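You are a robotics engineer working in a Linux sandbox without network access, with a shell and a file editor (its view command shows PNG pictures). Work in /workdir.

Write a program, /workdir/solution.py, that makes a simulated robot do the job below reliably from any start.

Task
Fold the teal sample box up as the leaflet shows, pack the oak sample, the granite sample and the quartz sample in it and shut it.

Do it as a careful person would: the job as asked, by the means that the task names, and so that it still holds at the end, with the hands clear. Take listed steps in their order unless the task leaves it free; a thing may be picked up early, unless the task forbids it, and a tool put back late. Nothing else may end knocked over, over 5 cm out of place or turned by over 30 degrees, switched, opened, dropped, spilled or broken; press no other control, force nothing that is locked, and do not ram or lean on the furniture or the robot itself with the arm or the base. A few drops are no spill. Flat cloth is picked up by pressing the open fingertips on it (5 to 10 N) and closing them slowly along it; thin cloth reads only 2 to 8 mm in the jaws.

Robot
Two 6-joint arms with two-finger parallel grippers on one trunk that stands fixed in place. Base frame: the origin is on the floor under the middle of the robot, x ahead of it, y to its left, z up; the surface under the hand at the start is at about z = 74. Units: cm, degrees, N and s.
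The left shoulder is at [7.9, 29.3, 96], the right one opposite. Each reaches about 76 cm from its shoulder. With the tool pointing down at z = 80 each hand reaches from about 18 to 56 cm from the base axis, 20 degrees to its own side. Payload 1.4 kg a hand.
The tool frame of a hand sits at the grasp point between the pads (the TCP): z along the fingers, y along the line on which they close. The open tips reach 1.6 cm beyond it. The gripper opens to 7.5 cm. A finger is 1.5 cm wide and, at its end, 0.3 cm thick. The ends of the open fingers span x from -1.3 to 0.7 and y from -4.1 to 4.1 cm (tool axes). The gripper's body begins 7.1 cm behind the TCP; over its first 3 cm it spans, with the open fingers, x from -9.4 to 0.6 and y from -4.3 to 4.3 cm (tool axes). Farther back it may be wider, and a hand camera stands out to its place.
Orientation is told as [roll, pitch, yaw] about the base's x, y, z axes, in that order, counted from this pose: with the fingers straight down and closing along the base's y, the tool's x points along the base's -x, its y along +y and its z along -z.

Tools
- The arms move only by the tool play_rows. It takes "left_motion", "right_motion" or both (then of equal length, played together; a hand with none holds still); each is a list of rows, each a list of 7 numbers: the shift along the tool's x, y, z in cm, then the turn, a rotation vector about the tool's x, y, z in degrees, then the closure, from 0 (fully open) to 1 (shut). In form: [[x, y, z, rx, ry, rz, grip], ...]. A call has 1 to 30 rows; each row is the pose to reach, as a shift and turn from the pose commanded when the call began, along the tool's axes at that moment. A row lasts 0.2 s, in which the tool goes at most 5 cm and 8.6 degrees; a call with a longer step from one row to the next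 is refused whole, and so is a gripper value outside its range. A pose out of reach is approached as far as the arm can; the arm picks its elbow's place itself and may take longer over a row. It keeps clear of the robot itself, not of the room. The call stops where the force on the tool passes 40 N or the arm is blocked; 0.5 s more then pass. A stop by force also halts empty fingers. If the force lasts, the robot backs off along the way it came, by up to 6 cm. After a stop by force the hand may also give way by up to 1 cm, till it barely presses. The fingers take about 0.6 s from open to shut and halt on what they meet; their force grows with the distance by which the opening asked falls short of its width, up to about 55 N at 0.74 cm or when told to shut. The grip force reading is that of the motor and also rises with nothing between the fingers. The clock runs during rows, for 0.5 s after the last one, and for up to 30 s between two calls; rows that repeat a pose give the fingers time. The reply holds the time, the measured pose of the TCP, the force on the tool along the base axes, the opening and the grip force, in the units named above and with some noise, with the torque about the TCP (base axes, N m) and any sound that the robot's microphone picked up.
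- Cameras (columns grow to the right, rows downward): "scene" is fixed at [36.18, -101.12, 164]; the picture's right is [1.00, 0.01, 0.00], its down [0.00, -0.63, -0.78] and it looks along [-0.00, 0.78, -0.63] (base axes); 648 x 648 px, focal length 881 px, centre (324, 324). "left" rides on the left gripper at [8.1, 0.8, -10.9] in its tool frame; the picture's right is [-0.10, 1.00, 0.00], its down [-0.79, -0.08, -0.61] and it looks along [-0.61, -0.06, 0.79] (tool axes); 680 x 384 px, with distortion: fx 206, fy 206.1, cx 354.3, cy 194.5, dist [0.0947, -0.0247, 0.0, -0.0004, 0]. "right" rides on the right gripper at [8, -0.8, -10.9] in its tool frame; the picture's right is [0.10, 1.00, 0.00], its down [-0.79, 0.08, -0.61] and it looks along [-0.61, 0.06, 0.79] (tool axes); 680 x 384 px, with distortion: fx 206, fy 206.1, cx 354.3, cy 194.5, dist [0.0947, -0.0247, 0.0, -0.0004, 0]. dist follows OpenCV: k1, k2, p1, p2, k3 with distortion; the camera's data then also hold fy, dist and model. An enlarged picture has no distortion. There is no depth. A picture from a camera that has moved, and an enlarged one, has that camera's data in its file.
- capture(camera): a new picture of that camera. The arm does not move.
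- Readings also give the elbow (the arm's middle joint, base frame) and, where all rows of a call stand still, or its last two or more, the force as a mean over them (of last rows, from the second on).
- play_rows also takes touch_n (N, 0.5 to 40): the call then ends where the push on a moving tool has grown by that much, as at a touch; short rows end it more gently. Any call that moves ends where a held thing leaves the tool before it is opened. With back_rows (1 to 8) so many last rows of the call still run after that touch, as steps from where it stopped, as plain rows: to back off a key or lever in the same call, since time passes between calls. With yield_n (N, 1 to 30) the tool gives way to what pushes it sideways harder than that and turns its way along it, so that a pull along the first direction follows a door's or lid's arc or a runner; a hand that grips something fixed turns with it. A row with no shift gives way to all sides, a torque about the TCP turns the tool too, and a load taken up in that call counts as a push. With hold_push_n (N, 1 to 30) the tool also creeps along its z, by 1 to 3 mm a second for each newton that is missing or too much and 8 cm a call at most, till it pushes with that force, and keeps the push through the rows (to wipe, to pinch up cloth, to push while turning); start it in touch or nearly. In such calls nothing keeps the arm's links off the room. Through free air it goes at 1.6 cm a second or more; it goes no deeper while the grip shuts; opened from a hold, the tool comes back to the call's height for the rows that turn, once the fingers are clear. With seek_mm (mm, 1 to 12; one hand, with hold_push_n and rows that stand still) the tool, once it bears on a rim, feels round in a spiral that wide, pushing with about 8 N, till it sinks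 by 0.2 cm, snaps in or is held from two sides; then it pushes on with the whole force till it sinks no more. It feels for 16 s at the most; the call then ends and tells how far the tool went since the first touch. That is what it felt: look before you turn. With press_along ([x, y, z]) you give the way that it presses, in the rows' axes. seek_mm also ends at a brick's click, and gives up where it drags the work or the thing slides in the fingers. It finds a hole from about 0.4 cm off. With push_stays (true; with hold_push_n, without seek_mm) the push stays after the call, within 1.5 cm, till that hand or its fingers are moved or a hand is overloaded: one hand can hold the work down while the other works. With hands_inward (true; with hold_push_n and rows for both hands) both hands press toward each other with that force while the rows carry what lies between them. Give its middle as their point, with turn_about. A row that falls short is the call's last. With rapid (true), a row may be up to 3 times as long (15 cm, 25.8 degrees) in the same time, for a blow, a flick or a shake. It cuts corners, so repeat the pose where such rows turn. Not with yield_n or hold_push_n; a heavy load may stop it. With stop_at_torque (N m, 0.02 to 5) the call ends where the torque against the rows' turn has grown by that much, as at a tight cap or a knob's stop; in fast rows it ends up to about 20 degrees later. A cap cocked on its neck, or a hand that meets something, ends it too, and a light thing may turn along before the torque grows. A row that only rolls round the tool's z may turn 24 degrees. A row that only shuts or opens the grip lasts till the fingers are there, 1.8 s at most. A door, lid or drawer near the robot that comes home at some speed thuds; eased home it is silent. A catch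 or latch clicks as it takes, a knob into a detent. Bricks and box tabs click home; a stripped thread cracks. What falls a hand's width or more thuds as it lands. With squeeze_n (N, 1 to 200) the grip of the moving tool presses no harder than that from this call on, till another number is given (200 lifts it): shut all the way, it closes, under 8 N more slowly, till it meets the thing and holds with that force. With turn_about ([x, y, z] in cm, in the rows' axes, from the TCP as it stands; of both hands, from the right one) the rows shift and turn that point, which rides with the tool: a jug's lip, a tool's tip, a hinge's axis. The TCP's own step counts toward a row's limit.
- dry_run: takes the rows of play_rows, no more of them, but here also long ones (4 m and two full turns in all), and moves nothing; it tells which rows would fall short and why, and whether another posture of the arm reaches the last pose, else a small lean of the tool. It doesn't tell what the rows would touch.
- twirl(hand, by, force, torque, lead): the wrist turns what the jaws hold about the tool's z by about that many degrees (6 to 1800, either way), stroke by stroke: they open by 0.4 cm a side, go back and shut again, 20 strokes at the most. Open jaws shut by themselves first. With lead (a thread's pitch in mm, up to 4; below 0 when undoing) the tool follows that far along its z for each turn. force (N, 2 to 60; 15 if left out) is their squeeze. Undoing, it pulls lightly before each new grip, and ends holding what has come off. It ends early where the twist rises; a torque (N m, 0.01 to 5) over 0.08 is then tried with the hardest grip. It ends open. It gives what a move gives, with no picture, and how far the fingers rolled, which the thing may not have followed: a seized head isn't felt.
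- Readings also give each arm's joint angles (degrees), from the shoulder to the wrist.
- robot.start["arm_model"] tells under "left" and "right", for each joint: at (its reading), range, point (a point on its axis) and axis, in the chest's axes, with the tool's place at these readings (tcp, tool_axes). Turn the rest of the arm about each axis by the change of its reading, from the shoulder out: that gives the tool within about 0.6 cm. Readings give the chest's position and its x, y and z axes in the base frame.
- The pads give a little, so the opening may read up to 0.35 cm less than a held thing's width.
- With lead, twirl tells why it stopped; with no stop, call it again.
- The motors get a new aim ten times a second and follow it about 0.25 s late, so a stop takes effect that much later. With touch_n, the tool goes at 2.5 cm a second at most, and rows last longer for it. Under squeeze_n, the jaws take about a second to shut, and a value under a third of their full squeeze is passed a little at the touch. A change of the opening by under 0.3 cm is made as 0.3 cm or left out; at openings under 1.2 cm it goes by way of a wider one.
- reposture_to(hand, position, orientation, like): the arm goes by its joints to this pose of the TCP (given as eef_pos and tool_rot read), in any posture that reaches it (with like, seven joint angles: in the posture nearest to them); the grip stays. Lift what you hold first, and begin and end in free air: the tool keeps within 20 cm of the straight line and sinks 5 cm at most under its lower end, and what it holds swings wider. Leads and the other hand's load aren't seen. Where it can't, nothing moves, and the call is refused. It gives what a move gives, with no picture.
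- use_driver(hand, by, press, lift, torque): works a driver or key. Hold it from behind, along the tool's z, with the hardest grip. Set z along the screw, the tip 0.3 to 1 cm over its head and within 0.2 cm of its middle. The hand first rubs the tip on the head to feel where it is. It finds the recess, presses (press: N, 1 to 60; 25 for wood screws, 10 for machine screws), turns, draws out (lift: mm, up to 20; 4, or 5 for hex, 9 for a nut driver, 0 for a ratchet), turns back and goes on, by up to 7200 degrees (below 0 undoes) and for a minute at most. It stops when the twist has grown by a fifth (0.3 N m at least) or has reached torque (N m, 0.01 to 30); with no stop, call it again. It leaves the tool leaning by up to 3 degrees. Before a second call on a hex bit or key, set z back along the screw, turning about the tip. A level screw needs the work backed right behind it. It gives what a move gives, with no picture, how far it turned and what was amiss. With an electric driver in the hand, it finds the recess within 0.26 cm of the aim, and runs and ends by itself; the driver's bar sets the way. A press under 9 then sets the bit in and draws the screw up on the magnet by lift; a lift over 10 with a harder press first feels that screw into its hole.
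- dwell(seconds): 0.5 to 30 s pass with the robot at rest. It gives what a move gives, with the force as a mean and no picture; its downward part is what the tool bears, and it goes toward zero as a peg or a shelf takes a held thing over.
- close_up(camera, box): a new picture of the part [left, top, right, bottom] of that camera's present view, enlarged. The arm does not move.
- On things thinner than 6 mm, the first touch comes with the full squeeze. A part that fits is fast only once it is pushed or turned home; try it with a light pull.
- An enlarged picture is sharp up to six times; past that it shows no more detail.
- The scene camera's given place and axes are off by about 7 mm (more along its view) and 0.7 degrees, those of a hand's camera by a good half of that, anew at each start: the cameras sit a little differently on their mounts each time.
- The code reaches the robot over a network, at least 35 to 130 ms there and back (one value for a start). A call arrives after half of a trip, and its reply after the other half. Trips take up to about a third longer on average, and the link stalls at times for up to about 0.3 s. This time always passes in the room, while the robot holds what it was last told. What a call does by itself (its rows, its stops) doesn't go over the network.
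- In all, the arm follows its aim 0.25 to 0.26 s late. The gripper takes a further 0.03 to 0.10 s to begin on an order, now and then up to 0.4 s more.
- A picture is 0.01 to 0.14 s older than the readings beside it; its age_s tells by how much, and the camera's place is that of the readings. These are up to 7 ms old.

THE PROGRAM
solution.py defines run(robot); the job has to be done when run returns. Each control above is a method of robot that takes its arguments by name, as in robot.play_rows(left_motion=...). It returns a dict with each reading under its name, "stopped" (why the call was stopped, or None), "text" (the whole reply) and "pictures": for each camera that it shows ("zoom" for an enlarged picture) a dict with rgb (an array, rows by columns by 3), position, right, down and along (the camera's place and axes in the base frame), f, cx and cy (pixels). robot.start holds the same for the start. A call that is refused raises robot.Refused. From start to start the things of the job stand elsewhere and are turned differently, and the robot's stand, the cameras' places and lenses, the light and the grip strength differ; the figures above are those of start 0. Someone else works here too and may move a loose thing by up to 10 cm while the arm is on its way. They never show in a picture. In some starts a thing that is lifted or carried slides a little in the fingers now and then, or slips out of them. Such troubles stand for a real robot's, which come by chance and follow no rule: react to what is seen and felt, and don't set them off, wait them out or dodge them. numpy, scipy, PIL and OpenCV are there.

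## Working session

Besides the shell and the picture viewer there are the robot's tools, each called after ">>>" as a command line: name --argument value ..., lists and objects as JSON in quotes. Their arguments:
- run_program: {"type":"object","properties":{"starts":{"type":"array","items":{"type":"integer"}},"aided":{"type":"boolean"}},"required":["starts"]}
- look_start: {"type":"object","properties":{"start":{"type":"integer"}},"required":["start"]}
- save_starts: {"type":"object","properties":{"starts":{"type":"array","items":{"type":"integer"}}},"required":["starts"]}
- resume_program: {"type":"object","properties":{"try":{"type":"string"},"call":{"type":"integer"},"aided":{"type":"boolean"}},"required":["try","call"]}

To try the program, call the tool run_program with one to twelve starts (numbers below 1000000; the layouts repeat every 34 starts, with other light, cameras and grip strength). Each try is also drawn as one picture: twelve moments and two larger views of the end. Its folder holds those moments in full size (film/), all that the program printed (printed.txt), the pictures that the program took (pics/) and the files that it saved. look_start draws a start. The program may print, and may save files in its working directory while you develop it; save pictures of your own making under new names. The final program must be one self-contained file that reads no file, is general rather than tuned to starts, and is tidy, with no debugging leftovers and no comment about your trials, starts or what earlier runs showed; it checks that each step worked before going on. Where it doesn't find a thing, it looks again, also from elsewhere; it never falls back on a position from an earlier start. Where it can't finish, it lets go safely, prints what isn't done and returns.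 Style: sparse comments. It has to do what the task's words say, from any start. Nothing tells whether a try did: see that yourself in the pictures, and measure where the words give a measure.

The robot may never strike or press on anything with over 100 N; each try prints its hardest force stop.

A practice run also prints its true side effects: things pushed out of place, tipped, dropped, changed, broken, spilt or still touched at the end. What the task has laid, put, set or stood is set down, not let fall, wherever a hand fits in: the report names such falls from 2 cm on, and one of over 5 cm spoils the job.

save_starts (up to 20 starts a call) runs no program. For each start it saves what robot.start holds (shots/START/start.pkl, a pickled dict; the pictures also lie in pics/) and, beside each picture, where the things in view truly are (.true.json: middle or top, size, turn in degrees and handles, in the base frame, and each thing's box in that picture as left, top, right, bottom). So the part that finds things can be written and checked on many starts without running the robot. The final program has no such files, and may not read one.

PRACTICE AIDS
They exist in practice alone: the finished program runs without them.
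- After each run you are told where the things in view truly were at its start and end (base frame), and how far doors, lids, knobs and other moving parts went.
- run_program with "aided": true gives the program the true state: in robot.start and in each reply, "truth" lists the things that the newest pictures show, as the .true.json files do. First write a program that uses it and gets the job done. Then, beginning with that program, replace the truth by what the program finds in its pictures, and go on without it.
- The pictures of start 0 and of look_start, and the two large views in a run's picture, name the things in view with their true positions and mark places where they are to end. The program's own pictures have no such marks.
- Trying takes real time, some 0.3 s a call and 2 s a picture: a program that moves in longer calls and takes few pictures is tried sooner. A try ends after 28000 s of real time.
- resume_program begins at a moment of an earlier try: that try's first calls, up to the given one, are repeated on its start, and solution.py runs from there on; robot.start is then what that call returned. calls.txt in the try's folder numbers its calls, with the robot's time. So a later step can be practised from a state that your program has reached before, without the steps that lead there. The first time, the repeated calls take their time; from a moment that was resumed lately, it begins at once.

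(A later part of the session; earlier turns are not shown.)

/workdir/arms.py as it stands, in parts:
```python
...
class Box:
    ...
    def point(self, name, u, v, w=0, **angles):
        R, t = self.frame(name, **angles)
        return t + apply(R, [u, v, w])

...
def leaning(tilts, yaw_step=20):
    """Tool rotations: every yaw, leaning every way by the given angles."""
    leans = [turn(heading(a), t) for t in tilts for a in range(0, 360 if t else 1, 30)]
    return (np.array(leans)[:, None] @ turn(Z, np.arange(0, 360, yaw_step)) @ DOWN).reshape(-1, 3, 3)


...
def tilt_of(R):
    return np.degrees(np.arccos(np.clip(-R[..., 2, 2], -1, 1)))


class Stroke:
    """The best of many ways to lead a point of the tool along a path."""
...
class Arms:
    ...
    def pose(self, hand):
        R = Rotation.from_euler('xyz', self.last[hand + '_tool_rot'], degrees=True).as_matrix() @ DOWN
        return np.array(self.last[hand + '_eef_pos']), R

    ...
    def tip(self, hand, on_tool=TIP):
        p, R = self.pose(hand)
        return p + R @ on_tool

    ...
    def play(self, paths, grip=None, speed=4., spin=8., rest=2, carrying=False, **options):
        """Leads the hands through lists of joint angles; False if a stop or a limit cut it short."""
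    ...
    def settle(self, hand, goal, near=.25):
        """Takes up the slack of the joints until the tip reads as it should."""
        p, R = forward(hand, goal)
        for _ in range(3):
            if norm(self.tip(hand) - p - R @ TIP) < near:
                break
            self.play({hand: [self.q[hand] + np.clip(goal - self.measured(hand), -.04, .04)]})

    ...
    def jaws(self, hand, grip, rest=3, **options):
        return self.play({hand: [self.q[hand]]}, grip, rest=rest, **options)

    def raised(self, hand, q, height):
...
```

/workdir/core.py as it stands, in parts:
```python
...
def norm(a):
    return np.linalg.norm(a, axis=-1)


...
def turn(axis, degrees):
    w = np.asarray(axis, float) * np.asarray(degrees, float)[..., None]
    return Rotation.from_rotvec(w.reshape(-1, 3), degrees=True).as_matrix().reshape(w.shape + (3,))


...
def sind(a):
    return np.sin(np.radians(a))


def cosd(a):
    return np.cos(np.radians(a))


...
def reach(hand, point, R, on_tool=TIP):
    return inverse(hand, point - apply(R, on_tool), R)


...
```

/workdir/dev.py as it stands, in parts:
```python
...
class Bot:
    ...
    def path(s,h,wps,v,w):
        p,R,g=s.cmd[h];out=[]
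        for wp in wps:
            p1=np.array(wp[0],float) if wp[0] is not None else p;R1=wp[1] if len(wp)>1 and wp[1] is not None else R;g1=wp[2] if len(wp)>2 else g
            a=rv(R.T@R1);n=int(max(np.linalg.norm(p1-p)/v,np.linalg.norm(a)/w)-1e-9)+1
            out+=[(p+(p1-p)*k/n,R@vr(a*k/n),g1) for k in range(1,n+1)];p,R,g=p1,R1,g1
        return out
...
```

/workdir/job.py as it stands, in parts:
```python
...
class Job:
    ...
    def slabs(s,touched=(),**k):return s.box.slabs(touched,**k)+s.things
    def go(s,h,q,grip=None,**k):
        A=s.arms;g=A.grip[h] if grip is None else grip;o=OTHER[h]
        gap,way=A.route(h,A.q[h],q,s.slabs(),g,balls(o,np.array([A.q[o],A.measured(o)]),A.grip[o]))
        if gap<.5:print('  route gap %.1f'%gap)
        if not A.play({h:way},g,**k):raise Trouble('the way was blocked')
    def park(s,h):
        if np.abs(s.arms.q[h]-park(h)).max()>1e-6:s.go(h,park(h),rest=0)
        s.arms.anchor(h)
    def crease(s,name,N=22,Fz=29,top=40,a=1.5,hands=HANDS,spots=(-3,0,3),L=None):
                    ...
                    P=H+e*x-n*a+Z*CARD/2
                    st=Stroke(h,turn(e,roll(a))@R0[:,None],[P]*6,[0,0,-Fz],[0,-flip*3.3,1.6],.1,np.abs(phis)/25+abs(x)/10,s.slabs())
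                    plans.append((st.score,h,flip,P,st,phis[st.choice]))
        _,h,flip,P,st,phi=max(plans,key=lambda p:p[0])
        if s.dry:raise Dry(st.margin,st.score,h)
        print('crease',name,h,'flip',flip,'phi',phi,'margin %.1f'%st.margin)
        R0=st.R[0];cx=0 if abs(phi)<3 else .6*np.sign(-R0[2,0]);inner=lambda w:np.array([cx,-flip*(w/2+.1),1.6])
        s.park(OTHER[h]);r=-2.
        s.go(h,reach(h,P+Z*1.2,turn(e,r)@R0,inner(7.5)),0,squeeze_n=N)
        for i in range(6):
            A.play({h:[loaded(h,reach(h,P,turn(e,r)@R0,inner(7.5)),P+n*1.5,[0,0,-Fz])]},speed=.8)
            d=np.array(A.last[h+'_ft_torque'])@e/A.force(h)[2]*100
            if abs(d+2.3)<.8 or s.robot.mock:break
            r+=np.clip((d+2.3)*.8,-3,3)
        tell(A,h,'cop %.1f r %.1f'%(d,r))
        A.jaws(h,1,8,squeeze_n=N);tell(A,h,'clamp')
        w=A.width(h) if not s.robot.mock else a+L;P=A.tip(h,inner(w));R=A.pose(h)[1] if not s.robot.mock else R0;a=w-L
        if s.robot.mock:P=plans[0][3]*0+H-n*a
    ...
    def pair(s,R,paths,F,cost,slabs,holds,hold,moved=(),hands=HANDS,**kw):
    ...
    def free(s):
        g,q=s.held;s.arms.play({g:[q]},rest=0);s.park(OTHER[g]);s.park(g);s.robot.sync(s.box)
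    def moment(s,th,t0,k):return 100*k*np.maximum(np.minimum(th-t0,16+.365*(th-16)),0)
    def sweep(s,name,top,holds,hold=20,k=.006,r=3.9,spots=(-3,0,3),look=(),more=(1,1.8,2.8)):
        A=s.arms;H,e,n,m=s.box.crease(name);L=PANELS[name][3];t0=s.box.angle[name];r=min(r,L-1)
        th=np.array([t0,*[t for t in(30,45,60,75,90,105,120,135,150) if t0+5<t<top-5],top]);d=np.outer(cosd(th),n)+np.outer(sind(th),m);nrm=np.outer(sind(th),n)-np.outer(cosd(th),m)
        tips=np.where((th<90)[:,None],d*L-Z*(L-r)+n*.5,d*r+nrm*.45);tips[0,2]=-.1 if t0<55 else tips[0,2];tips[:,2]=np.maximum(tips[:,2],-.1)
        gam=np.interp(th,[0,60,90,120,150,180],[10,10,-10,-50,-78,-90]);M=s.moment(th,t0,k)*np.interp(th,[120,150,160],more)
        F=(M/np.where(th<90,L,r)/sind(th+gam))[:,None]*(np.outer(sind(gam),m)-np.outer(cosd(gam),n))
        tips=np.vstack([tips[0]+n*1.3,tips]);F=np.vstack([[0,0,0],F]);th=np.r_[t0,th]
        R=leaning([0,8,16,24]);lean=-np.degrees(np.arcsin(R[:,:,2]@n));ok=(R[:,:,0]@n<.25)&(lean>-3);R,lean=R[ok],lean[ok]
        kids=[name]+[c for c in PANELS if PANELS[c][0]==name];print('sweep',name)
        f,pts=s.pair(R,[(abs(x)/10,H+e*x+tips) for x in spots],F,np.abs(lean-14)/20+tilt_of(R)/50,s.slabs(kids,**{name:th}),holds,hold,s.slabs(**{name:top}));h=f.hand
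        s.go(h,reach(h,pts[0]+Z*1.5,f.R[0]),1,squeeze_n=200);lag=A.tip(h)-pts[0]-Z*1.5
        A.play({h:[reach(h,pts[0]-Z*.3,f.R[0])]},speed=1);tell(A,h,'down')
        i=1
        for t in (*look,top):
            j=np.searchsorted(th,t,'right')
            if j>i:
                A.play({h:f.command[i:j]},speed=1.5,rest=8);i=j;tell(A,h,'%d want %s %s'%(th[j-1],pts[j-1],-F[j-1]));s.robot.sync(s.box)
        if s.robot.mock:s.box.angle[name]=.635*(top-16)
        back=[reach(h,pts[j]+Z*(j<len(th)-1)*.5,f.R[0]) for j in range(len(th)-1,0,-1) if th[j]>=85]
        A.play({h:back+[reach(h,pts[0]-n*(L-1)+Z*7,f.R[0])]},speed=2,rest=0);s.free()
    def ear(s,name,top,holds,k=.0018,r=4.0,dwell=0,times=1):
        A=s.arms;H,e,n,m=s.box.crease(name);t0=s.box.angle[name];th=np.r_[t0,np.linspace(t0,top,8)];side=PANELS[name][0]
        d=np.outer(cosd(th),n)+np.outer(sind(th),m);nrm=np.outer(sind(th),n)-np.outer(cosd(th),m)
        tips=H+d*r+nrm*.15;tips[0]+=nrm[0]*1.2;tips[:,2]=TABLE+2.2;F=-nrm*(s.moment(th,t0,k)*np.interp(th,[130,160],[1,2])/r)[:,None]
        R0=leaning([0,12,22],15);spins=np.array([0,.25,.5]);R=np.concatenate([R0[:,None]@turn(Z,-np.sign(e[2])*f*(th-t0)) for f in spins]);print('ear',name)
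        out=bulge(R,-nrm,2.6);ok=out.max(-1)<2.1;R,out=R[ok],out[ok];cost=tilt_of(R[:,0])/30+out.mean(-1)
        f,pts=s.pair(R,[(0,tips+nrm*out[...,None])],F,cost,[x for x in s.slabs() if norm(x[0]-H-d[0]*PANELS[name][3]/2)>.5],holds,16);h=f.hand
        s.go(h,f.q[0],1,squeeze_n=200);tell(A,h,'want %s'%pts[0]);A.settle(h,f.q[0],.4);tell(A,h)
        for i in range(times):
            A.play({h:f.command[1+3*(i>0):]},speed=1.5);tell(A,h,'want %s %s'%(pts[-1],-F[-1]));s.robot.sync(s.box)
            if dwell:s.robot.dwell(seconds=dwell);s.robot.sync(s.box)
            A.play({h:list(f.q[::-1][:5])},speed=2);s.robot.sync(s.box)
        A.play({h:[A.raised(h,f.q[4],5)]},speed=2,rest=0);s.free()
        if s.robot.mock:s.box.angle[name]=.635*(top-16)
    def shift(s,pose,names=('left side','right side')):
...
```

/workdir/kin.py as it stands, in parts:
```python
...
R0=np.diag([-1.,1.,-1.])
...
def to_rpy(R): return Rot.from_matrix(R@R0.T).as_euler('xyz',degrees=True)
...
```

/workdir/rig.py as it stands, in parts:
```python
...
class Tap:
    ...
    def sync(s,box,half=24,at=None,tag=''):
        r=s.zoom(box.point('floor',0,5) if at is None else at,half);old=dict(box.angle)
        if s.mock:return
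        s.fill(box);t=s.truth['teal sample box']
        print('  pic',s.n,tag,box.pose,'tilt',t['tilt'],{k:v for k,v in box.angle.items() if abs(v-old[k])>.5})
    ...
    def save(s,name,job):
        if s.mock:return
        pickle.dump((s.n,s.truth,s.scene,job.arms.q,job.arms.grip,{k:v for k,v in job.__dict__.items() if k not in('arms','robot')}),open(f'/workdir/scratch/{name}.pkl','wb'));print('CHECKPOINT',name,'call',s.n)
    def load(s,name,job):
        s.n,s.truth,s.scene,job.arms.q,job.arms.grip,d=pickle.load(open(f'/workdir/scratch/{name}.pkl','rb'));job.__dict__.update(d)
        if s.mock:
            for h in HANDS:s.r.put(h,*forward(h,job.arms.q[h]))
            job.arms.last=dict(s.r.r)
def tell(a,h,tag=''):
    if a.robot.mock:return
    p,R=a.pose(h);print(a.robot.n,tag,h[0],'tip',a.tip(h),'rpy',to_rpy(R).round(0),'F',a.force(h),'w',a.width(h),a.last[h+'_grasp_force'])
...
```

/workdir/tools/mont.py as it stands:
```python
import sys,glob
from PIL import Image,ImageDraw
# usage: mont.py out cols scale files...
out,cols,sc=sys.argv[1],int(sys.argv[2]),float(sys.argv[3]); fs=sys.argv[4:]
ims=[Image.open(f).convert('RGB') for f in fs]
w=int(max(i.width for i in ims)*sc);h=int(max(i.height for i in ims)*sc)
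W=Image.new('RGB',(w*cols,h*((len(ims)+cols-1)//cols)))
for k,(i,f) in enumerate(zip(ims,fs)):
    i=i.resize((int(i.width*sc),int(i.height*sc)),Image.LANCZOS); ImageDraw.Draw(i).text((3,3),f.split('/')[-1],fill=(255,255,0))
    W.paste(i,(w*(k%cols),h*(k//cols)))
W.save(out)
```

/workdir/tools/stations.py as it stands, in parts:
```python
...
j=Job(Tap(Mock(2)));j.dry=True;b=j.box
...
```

>>> resume_program --try "047_start2" --call 209 --aided true

```text
start 2: the program ran to its end; ended at 527 s after 46 calls; force stops 1, the hardest at 42 N; side effects: none; picture: runs/048_start2/film.png
truly, at the start (base frame, cm): teal sample box middle [38.0, 2.9, 74.1], turned 4.0 degrees; oak sample middle [39.7, 46.0, 75.0], turned 92.0 degrees; teal sample box inside top [37.9, 3.1, 74.3], turned 4.0 degrees; granite sample middle [36.8, -26.3, 75.0], turned 143.0 degrees; quartz sample middle [57.8, -21.0, 75.0], turned -96.0 degrees; teal sample box left front ear middle [26.6, -8.6, 74.1], turned to -0.0 degrees (shut 90.0, open 0.0); teal sample box left back ear middle [25.2, 12.6, 74.1], turned to 0.0 degrees (shut 90.0, open 0.0); teal sample box back wall middle [37.2, 13.5, 74.1], turned to -0.0 degrees (shut 90.0, open 0.0); teal sample box inner wall middle [39.1, -13.2, 74.1], turned to -0.0 degrees (shut 90.0, open 0.0); teal sample box wall top middle [38.9, -10.4, 74.1], turned to -0.0 degrees (shut 90.0, open 0.0); teal sample box front wall middle [38.7, -7.7, 74.1], turned to -0.0 degrees (shut 90.0, open 0.0); teal sample box left side middle [25.9, 2.1, 74.1], turned to 0.0 degrees (shut 90.0, open 0.0); teal sample box left lid wing middle [25.4, 23.2, 74.1], turned to 0.0 degrees (shut 90.0, open 0.0); teal sample box lid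 middle [36.5, 23.6, 74.1], turned to 0.0 degrees (shut 90.0, open 0.0); teal sample box right back ear middle [49.3, 14.3, 74.1], turned to 0.0 degrees (shut 90.0, open 0.0); teal sample box right lid wing middle [47.6, 24.7, 74.1], turned to 0.0 degrees (shut 90.0, open 0.0)
truly, at the end (base frame, cm): teal sample box middle [38.6, 2.1, 74.1], turned -23.0 degrees; oak sample middle [39.7, 46.0, 75.0], turned 92.0 degrees; teal sample box inside top [38.7, 2.2, 74.3], turned -23.0 degrees; granite sample middle [36.8, -26.3, 75.0], turned 143.0 degrees; quartz sample middle [57.8, -21.0, 75.0], turned -96.0 degrees; teal sample box left lid wing middle [36.5, 25.8, 74.2], turned to 0.1 degrees (shut 90.0, open 0.0); teal sample box left back ear middle [35.0, 11.5, 76.6], turned to 100.7 degrees (shut 90.0, open 0.0); teal sample box lid middle [46.6, 21.2, 74.2], turned to -0.0 degrees (shut 90.0, open 0.0); teal sample box lid flap middle [50.3, 30.1, 74.2], turned to 0.0 degrees (shut 90.0, open 0.0); teal sample box back wall middle [42.7, 11.9, 74.2], turned to 0.0 degrees (shut 90.0, open 0.0); teal sample box wall top middle [35.6, -5.2, 79.0], turned to 92.4 degrees (shut 90.0, open 0.0); teal sample box left side middle [29.7, 5.8, 76.6], turned to 89.4 degrees (shut 90.0, open 0.0); teal sample box front wall middle [35.4, -5.5, 76.6], turned to 89.4 degrees (shut 90.0, open 0.0); teal sample box inner wall middle [35.7, -4.8, 76.6], turned to 86.8 degrees (shut 90.0, open 0.0); teal sample box right back ear middle [47.8, 6.0, 76.6], turned to 103.4 degrees (shut 90.0, open 0.0); teal sample box right lid wing middle [56.9, 17.2, 74.2], turned to 0.0 degrees (shut 90.0, open 0.0)
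truly, parts that move: teal sample box left front ear turns from 90 (shut) to 0 (open) degrees: -0 at the start, -0 to 90.4 on the way, 89.6 at the end; teal sample box left back ear turns from 90 (shut) to 0 (open) degrees: 0 at the start, -34.6 to 172 on the way, 100.7 at the end; teal sample box back wall turns from 90 (shut) to 0 (open) degrees: -0 at the start, -0.1 to 0.2 on the way, 0 at the end; teal sample box inner wall turns from 90 (shut) to 0 (open) degrees: -0 at the start, -0 to 106.5 on the way, 86.8 at the end; teal sample box wall top turns from 90 (shut) to 0 (open) degrees: -0 at the start, -0 to 93.9 on the way, 92.4 at the end; teal sample box front wall turns from 90 (shut) to 0 (open) degrees: -0 at the start, -0 to 90.5 on the way, 89.4 at the end; teal sample box left side turns from 90 (shut) to 0 (open) degrees: 0 at the start, 0 to 89.7 on the way, 89.4 at the end; teal sample box left lid wing turns from 90 (shut) to 0 (open) degrees: 0 at the start, 0 to 0.1 on the way, 0.1 at the end
ear right back ear
 pair left [50.4 12.8 76.2] [ 0.  0. 75.] margin 1.7 holder [33.7  2.3 74.3] [-13.  -7.  91.] 3.5
215 hold r tip [32.7  1.6 74.1] rpy [-11.  -6.  90.] F [-0.2 -0.7 16.9] w 0.0 42.1
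216 want [50.4 12.8 76.2] l tip [50.8 12.7 77.2] rpy [-1.  0. 75.] F [-0.2  0.1  0.2] w 0.0 38.5
217  l tip [50.4 12.8 76.2] rpy [-0.  0. 75.] F [ 0.4 -0.3  0.3] w 0.0 37.8
218 want [44.6  6.4 76.2] [-5.1  2.1  0. ] l tip [46.5  6.  77.2] rpy [-4.  1. 76.] F [-5.   2.8  0. ] w 0.0 38.0
  pic 219  [37.9  1.4  2. ] tilt 0 {'right side': 89.3, 'right back ear': 172.0, 'front wall': 89.4, 'wall top': 92.5, 'inner wall': 86.6}
  pic 221  [38.   1.3  2. ] tilt 0 {}
  pic 223  [38.   1.3  2. ] tilt 0 {'right back ear': 103.5}
  pic 228  [38.   1.3  2. ] tilt 0 {}
shift left side left margin 5.4
230 grip l tip [28.4  4.6 76.6] rpy [  1.  -1. -88.] F [-0.1 -0.1  1. ] w 0.25 22.6
  pic 235  [ 38.7   2.1 -23. ] tilt 0 {}
CHECKPOINT g1 call 235
ear left back ear
 pair left [28.8 16.3 76.2] [ 0.  0. 75.] margin 2.2 holder [42.8  1.5 74.3] [13. -7. 29.] 2.0
237 hold r tip [42.3  0.5 74. ] rpy [12. -6. 30.] F [-0.8 -1.2 15.4] w 0.0 41.6
238 want [28.8 16.3 76.2] l tip [28.9 16.3 76.6] rpy [-0.  0. 75.] F [0.3 0.1 0.2] w 0.0 37.6
238  l tip [28.9 16.3 76.6] rpy [-0.  0. 75.] F [0.3 0.1 0.2] w 0.0 37.6
239 want [34.   9.1 76.2] [5.5 0.2 0. ] l tip [32.5  9.7 76. ] rpy [ 4.  0. 74.] F [5.5 1.1 1.9] w 0.0 37.1
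  pic 240  [ 38.7   2.1 -23. ] tilt 0 {'left back ear': 172.0}
  pic 242  [ 38.7   2.1 -23. ] tilt 0 {'left back ear': 93.3}
243 want [34.   9.1 76.2] [5.5 0.2 0. ] l tip [32.4  9.7 76. ] rpy [ 4.  0. 74.] F [5.3 1.  1.4] w 0.0 36.9
  pic 244  [ 38.6   2.1 -23. ] tilt 0 {'left back ear': 172.0}
  pic 246  [ 38.6   2.1 -23. ] tilt 0 {'left back ear': 98.3}
247 want [34.   9.1 76.2] [5.5 0.2 0. ] l tip [32.3  9.8 76. ] rpy [ 4.  1. 74.] F [5.1 1.2 1.6] w 0.0 37.4
  pic 248  [ 38.6   2.1 -23. ] tilt 0 {'left back ear': 172.0}
  pic 250  [ 38.6   2.1 -23. ] tilt 0 {'left back ear': 100.7}
  pic 255  [ 38.6   2.1 -23. ] tilt 0 {}
CHECKPOINT g2 call 255
```

```bash
cd /workdir
python - <<'E'
s=open('job.py').read()
s=s.replace("look=(),more=(1,1.8,2.8)):","look=(),more=(1,1.8,2.8),dwell=0):")
s=s.replace("        if s.robot.mock:s.box.angle[name]=.635*(top-16)\n        back=","        if dwell:s.robot.dwell(seconds=dwell)\n        if s.robot.mock:s.box.angle[name]=.635*(top-16)\n        back=")
s=s.replace("squeeze_n=200);lag=A.tip(h)-pts[0]-Z*1.5\n","squeeze_n=200);A.settle(h,reach(h,pts[0]+Z*1.5,f.R[0]),.4)\n")
s=s.replace("for j in range(len(th)-1,0,-1) if th[j]>=85]","for j in range(len(th)-1,0,-1) if th[j]>=100]").replace("back+[reach(h,pts[0]-n*(L-1)+Z*7,f.R[0])]","back+[A.raised(h,back[-1],4)]")
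s=s.replace("        s.go(h,reach(h,P+Z*1.2,turn(e,r)@R0,inner(7.5)),0,squeeze_n=N)\n","        q=reach(h,P+Z*1.2,turn(e,r)@R0,inner(7.5));s.go(h,q,0,squeeze_n=N);A.settle(h,q,.3)\n")
open('job.py','w').write(s)
E
cat > solution.py <<'E'
import sys;sys.path.insert(0,'/workdir')
from job import *
def run(robot):
    robot=Tap(robot);j=Job(robot);robot.load('g2',j);b=j.box;A=j.arms
    fl=lambda us,vs:[b.point('floor',u,v,.15) for u in us for v in vs]
    j.shift((33.5,-7,-22))
    for p in('left lid wing','right lid wing','lid flap'):
        j.crease(p,a=2,top=45,spots=(-1,1),N=20,Fz=27)
        if robot.mock:b.angle[p]=20
    robot.save('g3',j)
    k=dict(spots=(-2,0,2),more=(1,1.2,1.5),hold=16)
    j.sweep('left lid wing',168,fl((2,6),(15,19)),k=.004,dwell=2,**k)
    j.sweep('right lid wing',168,fl((-2,-6),(15,19)),k=.004,dwell=2,**k)
    robot.save('g4',j)
    j.sweep('lid flap',170,fl((-4,0,4),(15,18)),k=.005,dwell=15,**k)
    robot.save('g5',j)
E
python rig.py 2 | tail -20
```

```text
shift left side right margin 2.5
crease left lid wing left flip 1 phi 0.0 margin 2.7
crease right lid wing left flip 1 phi 0.0 margin 2.7
crease lid flap left flip 1 phi 0.0 margin 2.7
sweep left lid wing
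 pair left [27.6 18.  74.1] [   3.  -16. -100.] margin 1.9 holder [44.7  4.7 74.3] [  8. -13.  -1.] 3.2
sweep right lid wing
 pair left [55.9  8.8 74.1] [   4.   -7. -120.] margin 1.6 holder [37.3  7.7 74.3] [-15.   0. 120.] 1.9
sweep lid flap
 pair left [46.2 24.5 74.1] [-12.  10.  39.] margin 2.5 holder [39.1  6.9 74.3] [ 13.   7. -29.] 2.4
mock done 4 s
```

>>> resume_program --try "048_start2" --call 255 --aided true

```text
start 2: the program ran to its end; ended at 748 s after 92 calls; force stops 0; side effects: none; picture: runs/049_start2/film.png
truly, at the start (base frame, cm): teal sample box middle [38.0, 2.9, 74.1], turned 4.0 degrees; oak sample middle [39.7, 46.0, 75.0], turned 92.0 degrees; teal sample box inside top [37.9, 3.1, 74.3], turned 4.0 degrees; granite sample middle [36.8, -26.3, 75.0], turned 143.0 degrees; quartz sample middle [57.8, -21.0, 75.0], turned -96.0 degrees; teal sample box left front ear middle [26.6, -8.6, 74.1], turned to -0.0 degrees (shut 90.0, open 0.0); teal sample box left back ear middle [25.2, 12.6, 74.1], turned to 0.0 degrees (shut 90.0, open 0.0); teal sample box back wall middle [37.2, 13.5, 74.1], turned to -0.0 degrees (shut 90.0, open 0.0); teal sample box inner wall middle [39.1, -13.2, 74.1], turned to -0.0 degrees (shut 90.0, open 0.0); teal sample box wall top middle [38.9, -10.4, 74.1], turned to -0.0 degrees (shut 90.0, open 0.0); teal sample box front wall middle [38.7, -7.7, 74.1], turned to -0.0 degrees (shut 90.0, open 0.0); teal sample box left side middle [25.9, 2.1, 74.1], turned to 0.0 degrees (shut 90.0, open 0.0); teal sample box left lid wing middle [25.4, 23.2, 74.1], turned to 0.0 degrees (shut 90.0, open 0.0); teal sample box lid middle [36.5, 23.6, 74.1], turned to 0.0 degrees (shut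 90.0, open 0.0); teal sample box right back ear middle [49.3, 14.3, 74.1], turned to 0.0 degrees (shut 90.0, open 0.0); teal sample box right lid wing middle [47.6, 24.7, 74.1], turned to 0.0 degrees (shut 90.0, open 0.0)
truly, at the end (base frame, cm): teal sample box middle [32.1, -6.5, 74.2], turned -21.0 degrees; oak sample middle [39.7, 46.0, 75.0], turned 92.0 degrees; teal sample box inside top [32.1, -6.3, 74.3], turned -21.0 degrees; granite sample middle [36.8, -26.3, 75.0], turned 143.0 degrees; quartz sample middle [57.8, -21.0, 75.0], turned -96.0 degrees; teal sample box lid flap middle [42.0, 19.6, 76.1], turned to 103.6 degrees (shut 90.0, open 0.0); teal sample box wall top middle [29.3, -13.8, 79.0], turned to 92.3 degrees (shut 90.0, open 0.0); teal sample box left lid wing middle [31.2, 16.4, 76.0], turned to 98.3 degrees (shut 90.0, open 0.0); teal sample box front wall middle [29.2, -14.1, 76.6], turned to 89.4 degrees (shut 90.0, open 0.0); teal sample box inner wall middle [29.4, -13.5, 76.6], turned to 86.8 degrees (shut 90.0, open 0.0); teal sample box lid middle [39.4, 12.9, 74.1], turned to 0.0 degrees (shut 90.0, open 0.0); teal sample box left front ear middle [23.0, -11.4, 76.6], turned to 89.6 degrees (shut 90.0, open 0.0); teal sample box right side middle [41.1, -9.9, 76.6], turned to 89.5 degrees (shut 90.0, open 0.0); teal sample box right lid wing middle [47.8, 10.1, 76.0], turned to 101.0 degrees (shut 90.0, open 0.0); teal sample box left back ear middle [28.2, 2.8, 76.6], turned to 100.3 degrees (shut 90.0, open 0.0); teal sample box back wall middle [35.8, 3.5, 74.2], turned to -0.0 degrees (shut 90.0, open 0.0)
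truly, parts that move: teal sample box left front ear turns from 90 (shut) to 0 (open) degrees: -0 at the start, -0 to 89.6 on the way, 89.6 at the end; teal sample box left back ear turns from 90 (shut) to 0 (open) degrees: 0 at the start, -34.6 to 172 on the way, 100.3 at the end; teal sample box back wall turns from 90 (shut) to 0 (open) degrees: -0 at the start, -0.1 to 0.2 on the way, -0 at the end; teal sample box inner wall turns from 90 (shut) to 0 (open) degrees: -0 at the start, -0 to 86.8 on the way, 86.8 at the end; teal sample box wall top turns from 90 (shut) to 0 (open) degrees: -0 at the start, -0 to 92.6 on the way, 92.3 at the end; teal sample box front wall turns from 90 (shut) to 0 (open) degrees: -0 at the start, -0 to 89.4 on the way, 89.4 at the end; teal sample box left side turns from 90 (shut) to 0 (open) degrees: 0 at the start, 0 to 89.7 on the way, 89.6 at the end; teal sample box left lid wing turns from 90 (shut) to 0 (open) degrees: 0 at the start, 0 to 168.9 on the way, 98.3 at the end
 hand): the arm was blocked (hand on something outside); the commanded pose is now the measured one'] stopped in row 5 (left hand): the arm was blocked (hand on something outside); the commanded pose is now the measured one [0.9, 0.4, 0.0] [0.8, -0.6, 0.2]
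288 rolled l tip [49.9 10.7 75.5] rpy [  27.   -0. -112.] F [0.9 0.4 0. ] w 4.96 0.0
  pic 289  [ 32.3  -6.1 -21. ] tilt 0 {'right lid wing': 17.7}
  pic 295  [ 32.1  -6.1 -21. ] tilt 0 {}
crease lid flap left flip 1 phi 0.0 margin 2.7
301 cop -1.7 r -0.0 l tip [41.7 22.7 74. ] rpy [ -0.   1. -21.] F [ 0.4  0.2 26.5] w 7.47 0.0
302 clamp l tip [41.6 22.5 74. ] rpy [ -1.   1. -21.] F [-0.9  0.3 25.9] w 5.89 16.5
303 rolled l tip [41.6 21.7 75.6] rpy [ 29.   1. -21.] F [-0.4  1.8 28.3] w 5.27 10.4
  pic 304  [ 32.3  -5.6 -21. ] tilt 0 {'lid flap': 43.6}
  pic 309  [ 32.   -6.5 -21. ] tilt 0 {'lid flap': 17.9}
CHECKPOINT g3 call 309
sweep left lid wing
 pair left [25.6 18.4 74.1] [ 0.  0. 80.] margin 1.7 holder [44.4  9.1 74.3] [ 15.   0. -30.] 1.9
311 hold r tip [43.6  7.8 73.7] rpy [ 12.  -0. -30.] F [-0.2 -1.  15.9] w 0.0 38.8
313 down l tip [25.9 18.4 74. ] rpy [-1.  0. 80.] F [-0.2 -0.2  0.6] w 0.0 41.7
314 168 want [33.7 15.4 75.2] [-1.1  0.4 13.9] l tip [33.6 15.6 74.5] rpy [-0. -0. 80.] F [ 0.3 -0.7  4.1] w 0.0 41.8
  pic 315  [ 32.   -6.5 -21. ] tilt 0 {'left lid wing': 168.7}
  pic 321  [ 32.1  -6.5 -21. ] tilt 0 {'left lid wing': 98.3}
sweep right lid wing
 pair left [53.6  7.8 74.1] [-3. -8. 80.] margin 1.8 holder [35.6  8.2 74.3] [-15.   0. 120.] 2.0
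323 hold r tip [34.6  7.3 74. ] rpy [-12.   0. 120.] F [-1.3 -0.6 17.4] w 0.0 39.3
326 down l tip [54.   7.7 74.7] rpy [-3. -7. 80.] F [ 0.1 -0.   0.4] w 0.0 41.5
327 168 want [45.5 10.9 75.2] [ 1.1 -0.4 13.9] l tip [45.6 11.1 74.3] rpy [-2. -8. 80.] F [ 3.1  0.  11.6] w 0.0 41.4
  pic 328  [ 32.1  -6.5 -21. ] tilt 0 {'right lid wing': 172.0}
  pic 334  [ 32.1  -6.5 -21. ] tilt 0 {'right lid wing': 101.0}
CHECKPOINT g4 call 334
sweep lid flap
 pair left [44.3 25.2 74.1] [-12.  10.  39.] margin 2.5 holder [37.5  7.5 74.3] [0. 0. 0.] 2.0
336 hold r tip [37.2  6.9 74.1] rpy [-2.  1.  0.] F [-0.9 -0.9 15.2] w 0.0 39.0
339 down l tip [44.7 25.2 74.3] rpy [-13.  10.  39.] F [0.7 0.2 0.6] w 0.0 41.6
340 170 want [41.2 17.2 75.1] [ 0.4  1.2 17.8] l tip [40.7 17.8 74.2] rpy [-10.  10.  39.] F [ 1.   1.2 15.1] w 0.0 41.8
  pic 341  [ 32.1  -6.5 -21. ] tilt 0 {'lid flap': 172.0}
  pic 347  [ 32.1  -6.5 -21. ] tilt 0 {'lid flap': 103.6}
CHECKPOINT g5 call 347
```

```bash
cd /workdir
cat >> job.py <<'E'
    def pack(s,name,u,v,along):
        A=s.arms;t=s.robot.truth[name];C=np.array([*t['centre'][:2],TABLE+.6]);yaw=t['yaw'];D=s.box.point('floor',u,v,.75);plans=[]
        pitch=np.arange(-30,31,10.)
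        for h in HANDS:
            for a in(0,180):
                for c in(0,180):
                    R=np.stack([turn(Z,y)@DOWN@turn(Y,pitch) for y in(yaw+a,s.box.pose[2]+along+c)],1)
                    f=Stroke(h,R,[C,D],grip=.3,cost=np.abs(pitch)/20,slabs=s.slabs());plans.append((f.score,f))
        f=max(plans,key=lambda p:p[0])[1];h=f.hand;print('pack',name,h,'%.1f'%f.margin,to_rpy(f.R[0]).round(0),to_rpy(f.R[1]).round(0));s.park(OTHER[h])
        q=A.raised(h,f.q[0],2.5);s.go(h,q,0);A.settle(h,q);A.play({h:[A.q[h]+f.q[0]-q]},speed=1.5);A.jaws(h,1,6,squeeze_n=30);tell(A,h,'grip')
        q=A.raised(h,f.q[1],6);A.play({h:[A.raised(h,f.q[0],12)]},carrying=True,rest=0);s.go(h,q,carrying=True);A.settle(h,q)
        A.play({h:[A.q[h]+A.raised(h,f.q[1],-.3)-q]},speed=1.2,carrying=True);tell(A,h,'put %s'%D);A.jaws(h,1-5.5/7.5,3);A.play({h:[q]},speed=2,rest=0);s.park(h);s.robot.sync(s.box)
    def lift(s,holds,top=50):
        A=s.arms;b=s.box;th=np.linspace(0,top,5);ang={'back wall':th*.75,'lid':th*.25};H,e,n,m=b.crease('back wall');plans=[];RH=leaning([0,15,30],30)
        for name,side in(('left lid wing',-1),('right lid wing',1)):
            pts=b.point(name,side*10.7,23.5,0,**ang);lean=np.tile(np.arange(-30,11,10.),2);flips=np.repeat([0,180],5)
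            R=turn(e,lean[:,None]+th)@(turn(Z,b.pose[2]+90+flips)@DOWN)[:,None]
            for h in HANDS:
                f=Stroke(h,R,pts,grip=.6,cost=np.abs(lean+20)/30,slabs=s.slabs(['left lid wing','right lid wing','lid'],**ang))
                for P in holds:
                    if (P[1]-pts[:,1].mean())*(1 if h=='right' else -1)<-3:continue
                    o=Stroke(OTHER[h],RH,[P],[0,0,-15],cost=(tilt_of(RH)/30)**2,slabs=s.slabs(),avoid=f.swept);plans.append((f.score+o.score,f,o,P))
        _,f,o,P=max(plans,key=lambda p:p[0]);h,g=f.hand,o.hand;print('lift',h,f.margin,o.margin,to_rpy(f.R[0]))
        s.go(g,reach(g,P+Z*1.2,o.R[0]),1,squeeze_n=200,rest=0);A.play({g:o.command},speed=1);tell(A,g,'hold');s.held=g,reach(g,P+Z*2,o.R[0])
        q=A.raised(h,f.q[0],3.5);s.go(h,q,.55);A.settle(h,q);A.play({h:[f.q[0]]},speed=1.5);A.jaws(h,1,5,squeeze_n=15);tell(A,h,'grip')
        A.play({h:f.q[1:]},speed=2,spin=5);tell(A,h,'want %s'%f.points[-1]);s.robot.sync(b)
        A.play({h:f.q[2:4][::-1]},speed=2,spin=5,rest=0);A.jaws(h,.55);A.play({h:[A.raised(h,f.q[2],6)]},rest=0);s.free()
    def shut(s,holds):
        A=s.arms;b=s.box;H,e,n,m=b.crease('back wall');w0,l0=b.angle['back wall'],b.angle['lid']
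        wall=np.array([w0,w0,35,55,72,85,90,90,90,90,90,90.]);lid=np.array([l0,l0,12,18,24,30,42,55,68,78,86,92.]);psi=wall+lid;ang={'back wall':wall,'lid':lid}
        nrm=np.outer(sind(psi),n)-np.outer(cosd(psi),m);lean=np.interp(psi,[0,90,170],[30,15,0]);paths=[]
        for u in(-3,0,3):
            p=b.point('lid',u,np.interp(psi,[30,90],[27.3,25.3]),-.5,**ang);p[psi<60]=(b.point('lid',u,28.35,0,**ang)-Z*2-n*.3)[psi<60];p[0]+=n*2;p[:,2]=np.maximum(p[:,2],TABLE+.6);paths.append((abs(u)/6,p))
        F=-nrm*np.interp(psi,[w0+l0,60,176,182],[0,2.3,3,12])[:,None];R=turn(e,-lean)@leaning([0,15])[:,None];cost=np.maximum(R[:,0,:,0]@n,0)*2+tilt_of(R[:,-1])/20;print('shut')
        k=6;f,pts=s.pair(R[:,:k],[(c,p[:k]) for c,p in paths],F[:k],cost,s.slabs(['lid','lid flap'],**{a:v[:k] for a,v in ang.items()}),holds,15,s.slabs(**{'back wall':85,'lid':30}));h=f.hand
        p=min(paths,key=lambda p:norm(p[1][0]-pts[0]))[1];rest=Stroke(h,R[f.choice][None],p,F);print(' margin',rest.margin)
        s.go(h,f.q[0],1,squeeze_n=200);A.settle(h,f.q[0],.4)
        for a,c in((1,4),(4,6)):A.play({h:rest.command[a:c]},speed=2.5);tell(A,h,'want %s'%p[c-1]);s.robot.sync(b,22,b.point('floor',0,5,8))
        g,q=s.held;A.play({g:[q]},rest=0);s.park(g)
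        for a,c in((6,8),(8,9),(9,10),(10,11),(11,12)):A.play({h:rest.command[a:c]},speed=2);tell(A,h,'want %s'%p[c-1]);s.robot.sync(b,18,b.point('floor',0,0,4))
        s.robot.save('h2',s);A.play({h:[A.raised(h,rest.q[-1],6)]},speed=1.5);s.robot.sync(b,18,b.point('floor',0,0,4));s.park(h);s.robot.dwell(seconds=20);s.robot.sync(b,18,b.point('floor',0,0,4))
E
cat > solution.py <<'E'
import sys;sys.path.insert(0,'/workdir')
from job import *
def run(robot):
    robot=Tap(robot);j=Job(robot);robot.load('g5',j);b=j.box;A=j.arms
    j.shift((38,-2,-5))
    j.pack('oak sample',-5.3,0,90);j.pack('granite sample',3,3.4,0);j.pack('quartz sample',3,-3.4,0)
    robot.save('h0',j)
    holds=lambda:[b.point('floor',u,-3.4,2.15) for u in(0,4)]
    j.lift(holds())
    if robot.mock:b.angle.update({'back wall':14,'lid':2})
    robot.save('h1',j)
    j.shut(holds())
E
python rig.py 2 | tail -20
```

```text
shift right side left margin 2.1
pack oak sample left 1.5 [-0.  0. 92.] [  0.  -0. -95.]
pack granite sample right 0.6 [  0.  -0. -37.] [ 0.  0. -5.]
pack quartz sample right 1.2 [  0.   0. -96.] [ 0.  0. -5.]
lift left 1.9764823781718925 2.662676491481867 [  0. -20. -95.]Traceback (most recent call last):
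  File "/workdir/rig.py", line 68, in <module>
    runpy.run_path('solution.py')['run'](Mock(int(sys.argv[1])));print('mock done %.0f s'%(time.time()-t))
    ~~~~~~~~~~~~~~~~~~~~~~~~~~~~~~~~~~~~^^^^^^^^^^^^^^^^^^^^^^^^
  File "solution.py", line 12, in run
    j.shut(holds())
    ~~~~~~^^^^^^^^^
  File "/workdir/job.py", line 203, in shut
    p=b.point('lid',u,np.interp(psi,[30,90],[27.3,25.3]),-.5,**ang);p[psi<60]=(b.point('lid',u,28.35,0,**ang)-Z*2-n*.3)[psi<60];p[0]+=n*2;p[:,2]=np.maximum(p[:,2],TABLE+.6);paths.append((abs(u)/6,p))
  File "/workdir/arms.py", line 45, in point
    return t + apply(R, [u, v, w])
               ~~~~~^^^^^^^^^^^^^^
  File "/workdir/core.py", line 27, in apply
    return (R @ np.asarray(v, float)[..., None])[..., 0]
                ~~~~~~~~~~^^^^^^^^^^
ValueError: setting an array element with a sequence. The requested array has an inhomogeneous shape after 1 dimensions. The detected shape was (3,) + inhomogeneous part.
```

```bash
cd /workdir; sed -i 's/return t + apply(R, \[u, v, w\])/return t + apply(R, np.stack(np.broadcast_arrays(u, v, w), -1))/' arms.py; python rig.py 2 | tail -8
```

```text
pack oak sample left 1.5 [-0.  0. 92.] [  0.  -0. -95.]
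pack granite sample right 0.6 [  0.  -0. -37.] [ 0.  0. -5.]
pack quartz sample right 1.2 [  0.   0. -96.] [ 0.  0. -5.]
lift left 1.9764823781718925 2.662676491481867 [  0. -20. -95.]
shut
 pair left [40.6 27.2 77.6] [-20.  19.  37.] margin 2.2 holder [37.7 -5.4 76.3] [ 13.  -7. -31.] 2.4
 margin 4.3306531906581345
mock done 1 s
```

>>> resume_program --try "049_start2" --call 347 --aided true

```text
start 2: the program ran to its end; ended at 935 s after 87 calls; force stops 0; side effects: none; picture: runs/050_start2/film.png
truly, at the start (base frame, cm): teal sample box middle [38.0, 2.9, 74.1], turned 4.0 degrees; oak sample middle [39.7, 46.0, 75.0], turned 92.0 degrees; teal sample box inside top [37.9, 3.1, 74.3], turned 4.0 degrees; granite sample middle [36.8, -26.3, 75.0], turned 143.0 degrees; quartz sample middle [57.8, -21.0, 75.0], turned -96.0 degrees; teal sample box left front ear middle [26.6, -8.6, 74.1], turned to -0.0 degrees (shut 90.0, open 0.0); teal sample box left back ear middle [25.2, 12.6, 74.1], turned to 0.0 degrees (shut 90.0, open 0.0); teal sample box back wall middle [37.2, 13.5, 74.1], turned to -0.0 degrees (shut 90.0, open 0.0); teal sample box inner wall middle [39.1, -13.2, 74.1], turned to -0.0 degrees (shut 90.0, open 0.0); teal sample box wall top middle [38.9, -10.4, 74.1], turned to -0.0 degrees (shut 90.0, open 0.0); teal sample box front wall middle [38.7, -7.7, 74.1], turned to -0.0 degrees (shut 90.0, open 0.0); teal sample box left side middle [25.9, 2.1, 74.1], turned to 0.0 degrees (shut 90.0, open 0.0); teal sample box left lid wing middle [25.4, 23.2, 74.1], turned to 0.0 degrees (shut 90.0, open 0.0); teal sample box lid middle [36.5, 23.6, 74.1], turned to 0.0 degrees (shut 90.0, open 0.0); teal sample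 box right back ear middle [49.3, 14.3, 74.1], turned to 0.0 degrees (shut 90.0, open 0.0); teal sample box right lid wing middle [47.6, 24.7, 74.1], turned to 0.0 degrees (shut 90.0, open 0.0)
truly, at the end (base frame, cm): teal sample box middle [37.6, -4.5, 74.1], turned 4.0 degrees; oak sample middle [32.4, -5.1, 75.3], turned -87.0 degrees; teal sample box inside top [37.6, -4.3, 74.3], turned 4.0 degrees; granite sample middle [40.0, 0.2, 75.3], turned -176.0 degrees; quartz sample middle [41.2, -6.9, 75.3], turned 3.0 degrees; teal sample box wall top middle [38.2, -12.3, 79.0], turned to 92.3 degrees (shut 90.0, open 0.0); teal sample box lid middle [36.9, 6.8, 85.5], turned to 41.1 degrees (shut 90.0, open 0.0); teal sample box front wall middle [38.2, -12.6, 76.6], turned to 89.4 degrees (shut 90.0, open 0.0); teal sample box inner wall middle [38.2, -11.9, 76.6], turned to 86.9 degrees (shut 90.0, open 0.0); teal sample box lid flap middle [37.0, 4.8, 93.3], turned to 84.4 degrees (shut 90.0, open 0.0); teal sample box left lid wing middle [27.8, 4.3, 85.8], turned to 89.6 degrees (shut 90.0, open 0.0); teal sample box right lid wing middle [45.8, 5.6, 85.8], turned to 100.9 degrees (shut 90.0, open 0.0); teal sample box left side middle [28.0, -5.1, 76.6], turned to 89.5 degrees (shut 90.0, open 0.0); teal sample box back wall middle [37.0, 5.3, 76.0], turned to 49.3 degrees (shut 90.0, open 0.0); teal sample box left back ear middle [30.2, 2.4, 76.6], turned to 99.1 degrees (shut 90.0, open 0.0); teal sample box right back ear middle [44.0, 3.6, 76.5], turned to 94.4 degrees (shut 90.0, open 0.0)
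truly, parts that move: teal sample box left front ear turns from 90 (shut) to 0 (open) degrees: -0 at the start, -0 to -0 on the way, -0 at the end; teal sample box left back ear turns from 90 (shut) to 0 (open) degrees: 0 at the start, 0 to 100.7 on the way, 99.1 at the end; teal sample box back wall turns from 90 (shut) to 0 (open) degrees: -0 at the start, -0.1 to 90.7 on the way, 49.3 at the end; teal sample box inner wall turns from 90 (shut) to 0 (open) degrees: -0 at the start, -0 to 86.9 on the way, 86.9 at the end; teal sample box wall top turns from 90 (shut) to 0 (open) degrees: -0 at the start, -0 to 92.4 on the way, 92.3 at the end; teal sample box front wall turns from 90 (shut) to 0 (open) degrees: -0 at the start, -0 to 89.4 on the way, 89.4 at the end; teal sample box left side turns from 90 (shut) to 0 (open) degrees: 0 at the start, 0 to 89.6 on the way, 89.5 at the end; teal sample box left lid wing turns from 90 (shut) to 0 (open) degrees: 0 at the start, 0 to 168.9 on the way, 89.6 at the end
1  0.9] w 4.62 27.6
375 put [40.8  0.5 74.9] r tip [40.8  1.  76.4] rpy [ 1.  0. -7.] F [-1.2 -0.2  3.6] w 4.62 27.0
  pic 379  [37.4 -2.5 -7. ] tilt 0 {'right side': 91.6, 'right back ear': 94.2}
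pack quartz sample right 1.2 [  0.   0. -96.] [ 0.  0. -7.]
385 grip r tip [ 57.8 -20.8  75. ] rpy [  0.   0. -96.] F [-0.2 -0.3  1.6] w 4.59 27.1
390 put [40.  -6.2 74.9] r tip [40.3 -5.9 76. ] rpy [ 1. -1. -7.] F [-0.   0.  -1.8] w 4.59 27.3
  pic 394  [37.4 -2.5 -7. ] tilt 0 {}
CHECKPOINT h0 call 394
lift left 1.9802018714530096 2.6175335676532976 [  0. -20. -97.]
396 hold r tip [40.6 -6.7 76.1] rpy [-1.  0.  0.] F [-0.6 -0.2 14.7] w 0.0 38.6
400 grip l tip [31.  22.  75.7] rpy [ -1. -20. -96.] F [-0.   0.2  1.2] w 0.25 18.3
401 want [30.6 16.1 86.1] l tip [30.9 16.4 86.2] rpy [ -0.  30. -98.] F [ 0.   1.7 -0.1] w 0.25 18.0
  pic 402  [37.4 -2.5 -7. ] tilt 0 {'back wall': 29.2, 'lid': 19.6, 'left lid wing': 90.3}
  pic 409  [37.4 -2.5 -7. ] tilt 0 {'back wall': 5.0, 'lid': 3.7, 'left lid wing': 89.6}
CHECKPOINT h1 call 409
shut
 pair left [41.  27.1 74.9] [-20.  20.  36.] margin 2.3 holder [37.  -5.9 76.3] [13.  7.  1.] 2.3
411 hold r tip [37.  -6.8 76.1] rpy [11.  7.  1.] F [-0.3 -1.2 14.2] w 0.0 38.8
 margin 2.682519516690533
414 want [39.3 12.6 90.3] l tip [39.2 12.  89.9] rpy [-14.  14.  38.] F [ 0.7  1.2 -0.7] w 0.0 42.0
  pic 415  [37.4 -2.5 -7. ] tilt 0 {'lid': 36.8}
416 want [37.9  1.3 90.3] l tip [37.8  0.6 90.6] rpy [-9.  9. 39.] F [-1.5  1.5  0.1] w 0.0 42.3
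  pic 417  [37.4 -2.5 -7. ] tilt 0 {'back wall': 83.3, 'lid': 34.6}
420 want [37.2 -4.1 86.5] l tip [37.4 -4.5 86.8] rpy [-5.  4. 40.] F [-1.2  2.2  0.9] w 0.0 42.8
  pic 421  [37.6 -4.5  4. ] tilt 0 {'back wall': 90.7, 'lid': 47.5, 'lid flap': 84.4}
422 want [37.  -5.5 84.1] l tip [37.2 -5.8 84.3] rpy [-3.  2. 40.] F [-1.4  1.4  0.9] w 0.0 42.2
  pic 423  [37.6 -4.5  4. ] tilt 0 {'lid': 61.9}
424 want [36.9 -6.2 82.1] l tip [37.  -6.4 82. ] rpy [-1.  1. 40.] F [-0.9  1.3  0.9] w 0.0 42.4
  pic 425  [37.6 -4.5  4. ] tilt 0 {'lid': 74.0}
426 want [36.9 -6.5 80.4] l tip [37.1 -6.4 81.9] rpy [-1.  0. 40.] F [-1.6  3.   5.8] w 0.0 42.2
  pic 427  [37.6 -4.5  4. ] tilt 0 {}
428 want [36.9 -6.6 79.1] l tip [37.1 -6.3 81.7] rpy [-1.  0. 40.] F [-1.1  3.7 19.2] w 0.0 42.0
  pic 429  [37.6 -4.5  4. ] tilt 0 {'lid flap': 83.4}
CHECKPOINT h2 call 429
  pic 431  [37.6 -4.5  4. ] tilt 0 {'lid': 64.1, 'lid flap': 84.1}
  pic 434  [37.6 -4.5  4. ] tilt 0 {'left back ear': 99.1, 'back wall': 49.3, 'lid': 41.1}
```

```bash
cd /workdir; head -14 runs/050_start2/printed.txt | cut -c1-200; cd runs/050_start2/pics; python /workdir/tools/mont.py /workdir/scratch/m.png 3 0.65 $(ls *_zoom.png | sed -n '4p;7p;8p;9p;11p;15p')
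```

```text
shift right side left margin 2.1
349 grip l tip [42.7 -6.  76.7] rpy [  -0.  -10. -111.] F [-0.7  0.5  0.2] w 0.25 22.3
  pic 354  [37.6 -2.6 -6. ] tilt 0 {'right side': 90.1}
pack oak sample left 1.5 [-0.  0. 92.] [  0.  -0. -96.]
359 grip l tip [39.8 46.  74.3] rpy [ 0.  0. 93.] F [-0.  -0.   0.5] w 4.59 25.8
363 put [32.3 -2.  74.9] l tip [32.6 -2.5 75.3] rpy [  0.  -1. -96.] F [ 0.1 -0.6  1.7] w 4.56 26.9
  pic 367  [37.4 -2.5 -7. ] tilt 0 {}
pack granite sample right 0.6 [  0.  -0. -37.] [ 0.  0. -7.]
371 grip r tip [ 36.6 -26.3  74.5] rpy [ -0.   0. -37.] F [-0.  -0.1  0.9] w 4.62 27.6
375 put [40.8  0.5 74.9] r tip [40.8  1.  76.4] rpy [ 1.  0. -7.] F [-1.2 -0.2  3.6] w 4.62 27.0
  pic 379  [37.4 -2.5 -7. ] tilt 0 {'right side': 91.6, 'right back ear': 94.2}
pack quartz sample right 1.2 [  0.   0. -96.] [ 0.  0. -7.]
385 grip r tip [ 57.8 -20.8  75. ] rpy [  0.   0. -96.] F [-0.2 -0.3  1.6] w 4.59 27.1
390 put [40.  -6.2 74.9] r tip [40.3 -5.9 76. ] rpy [ 1. -1. -7.] F [-0.   0.  -1.8] w 4.59 27.3
```

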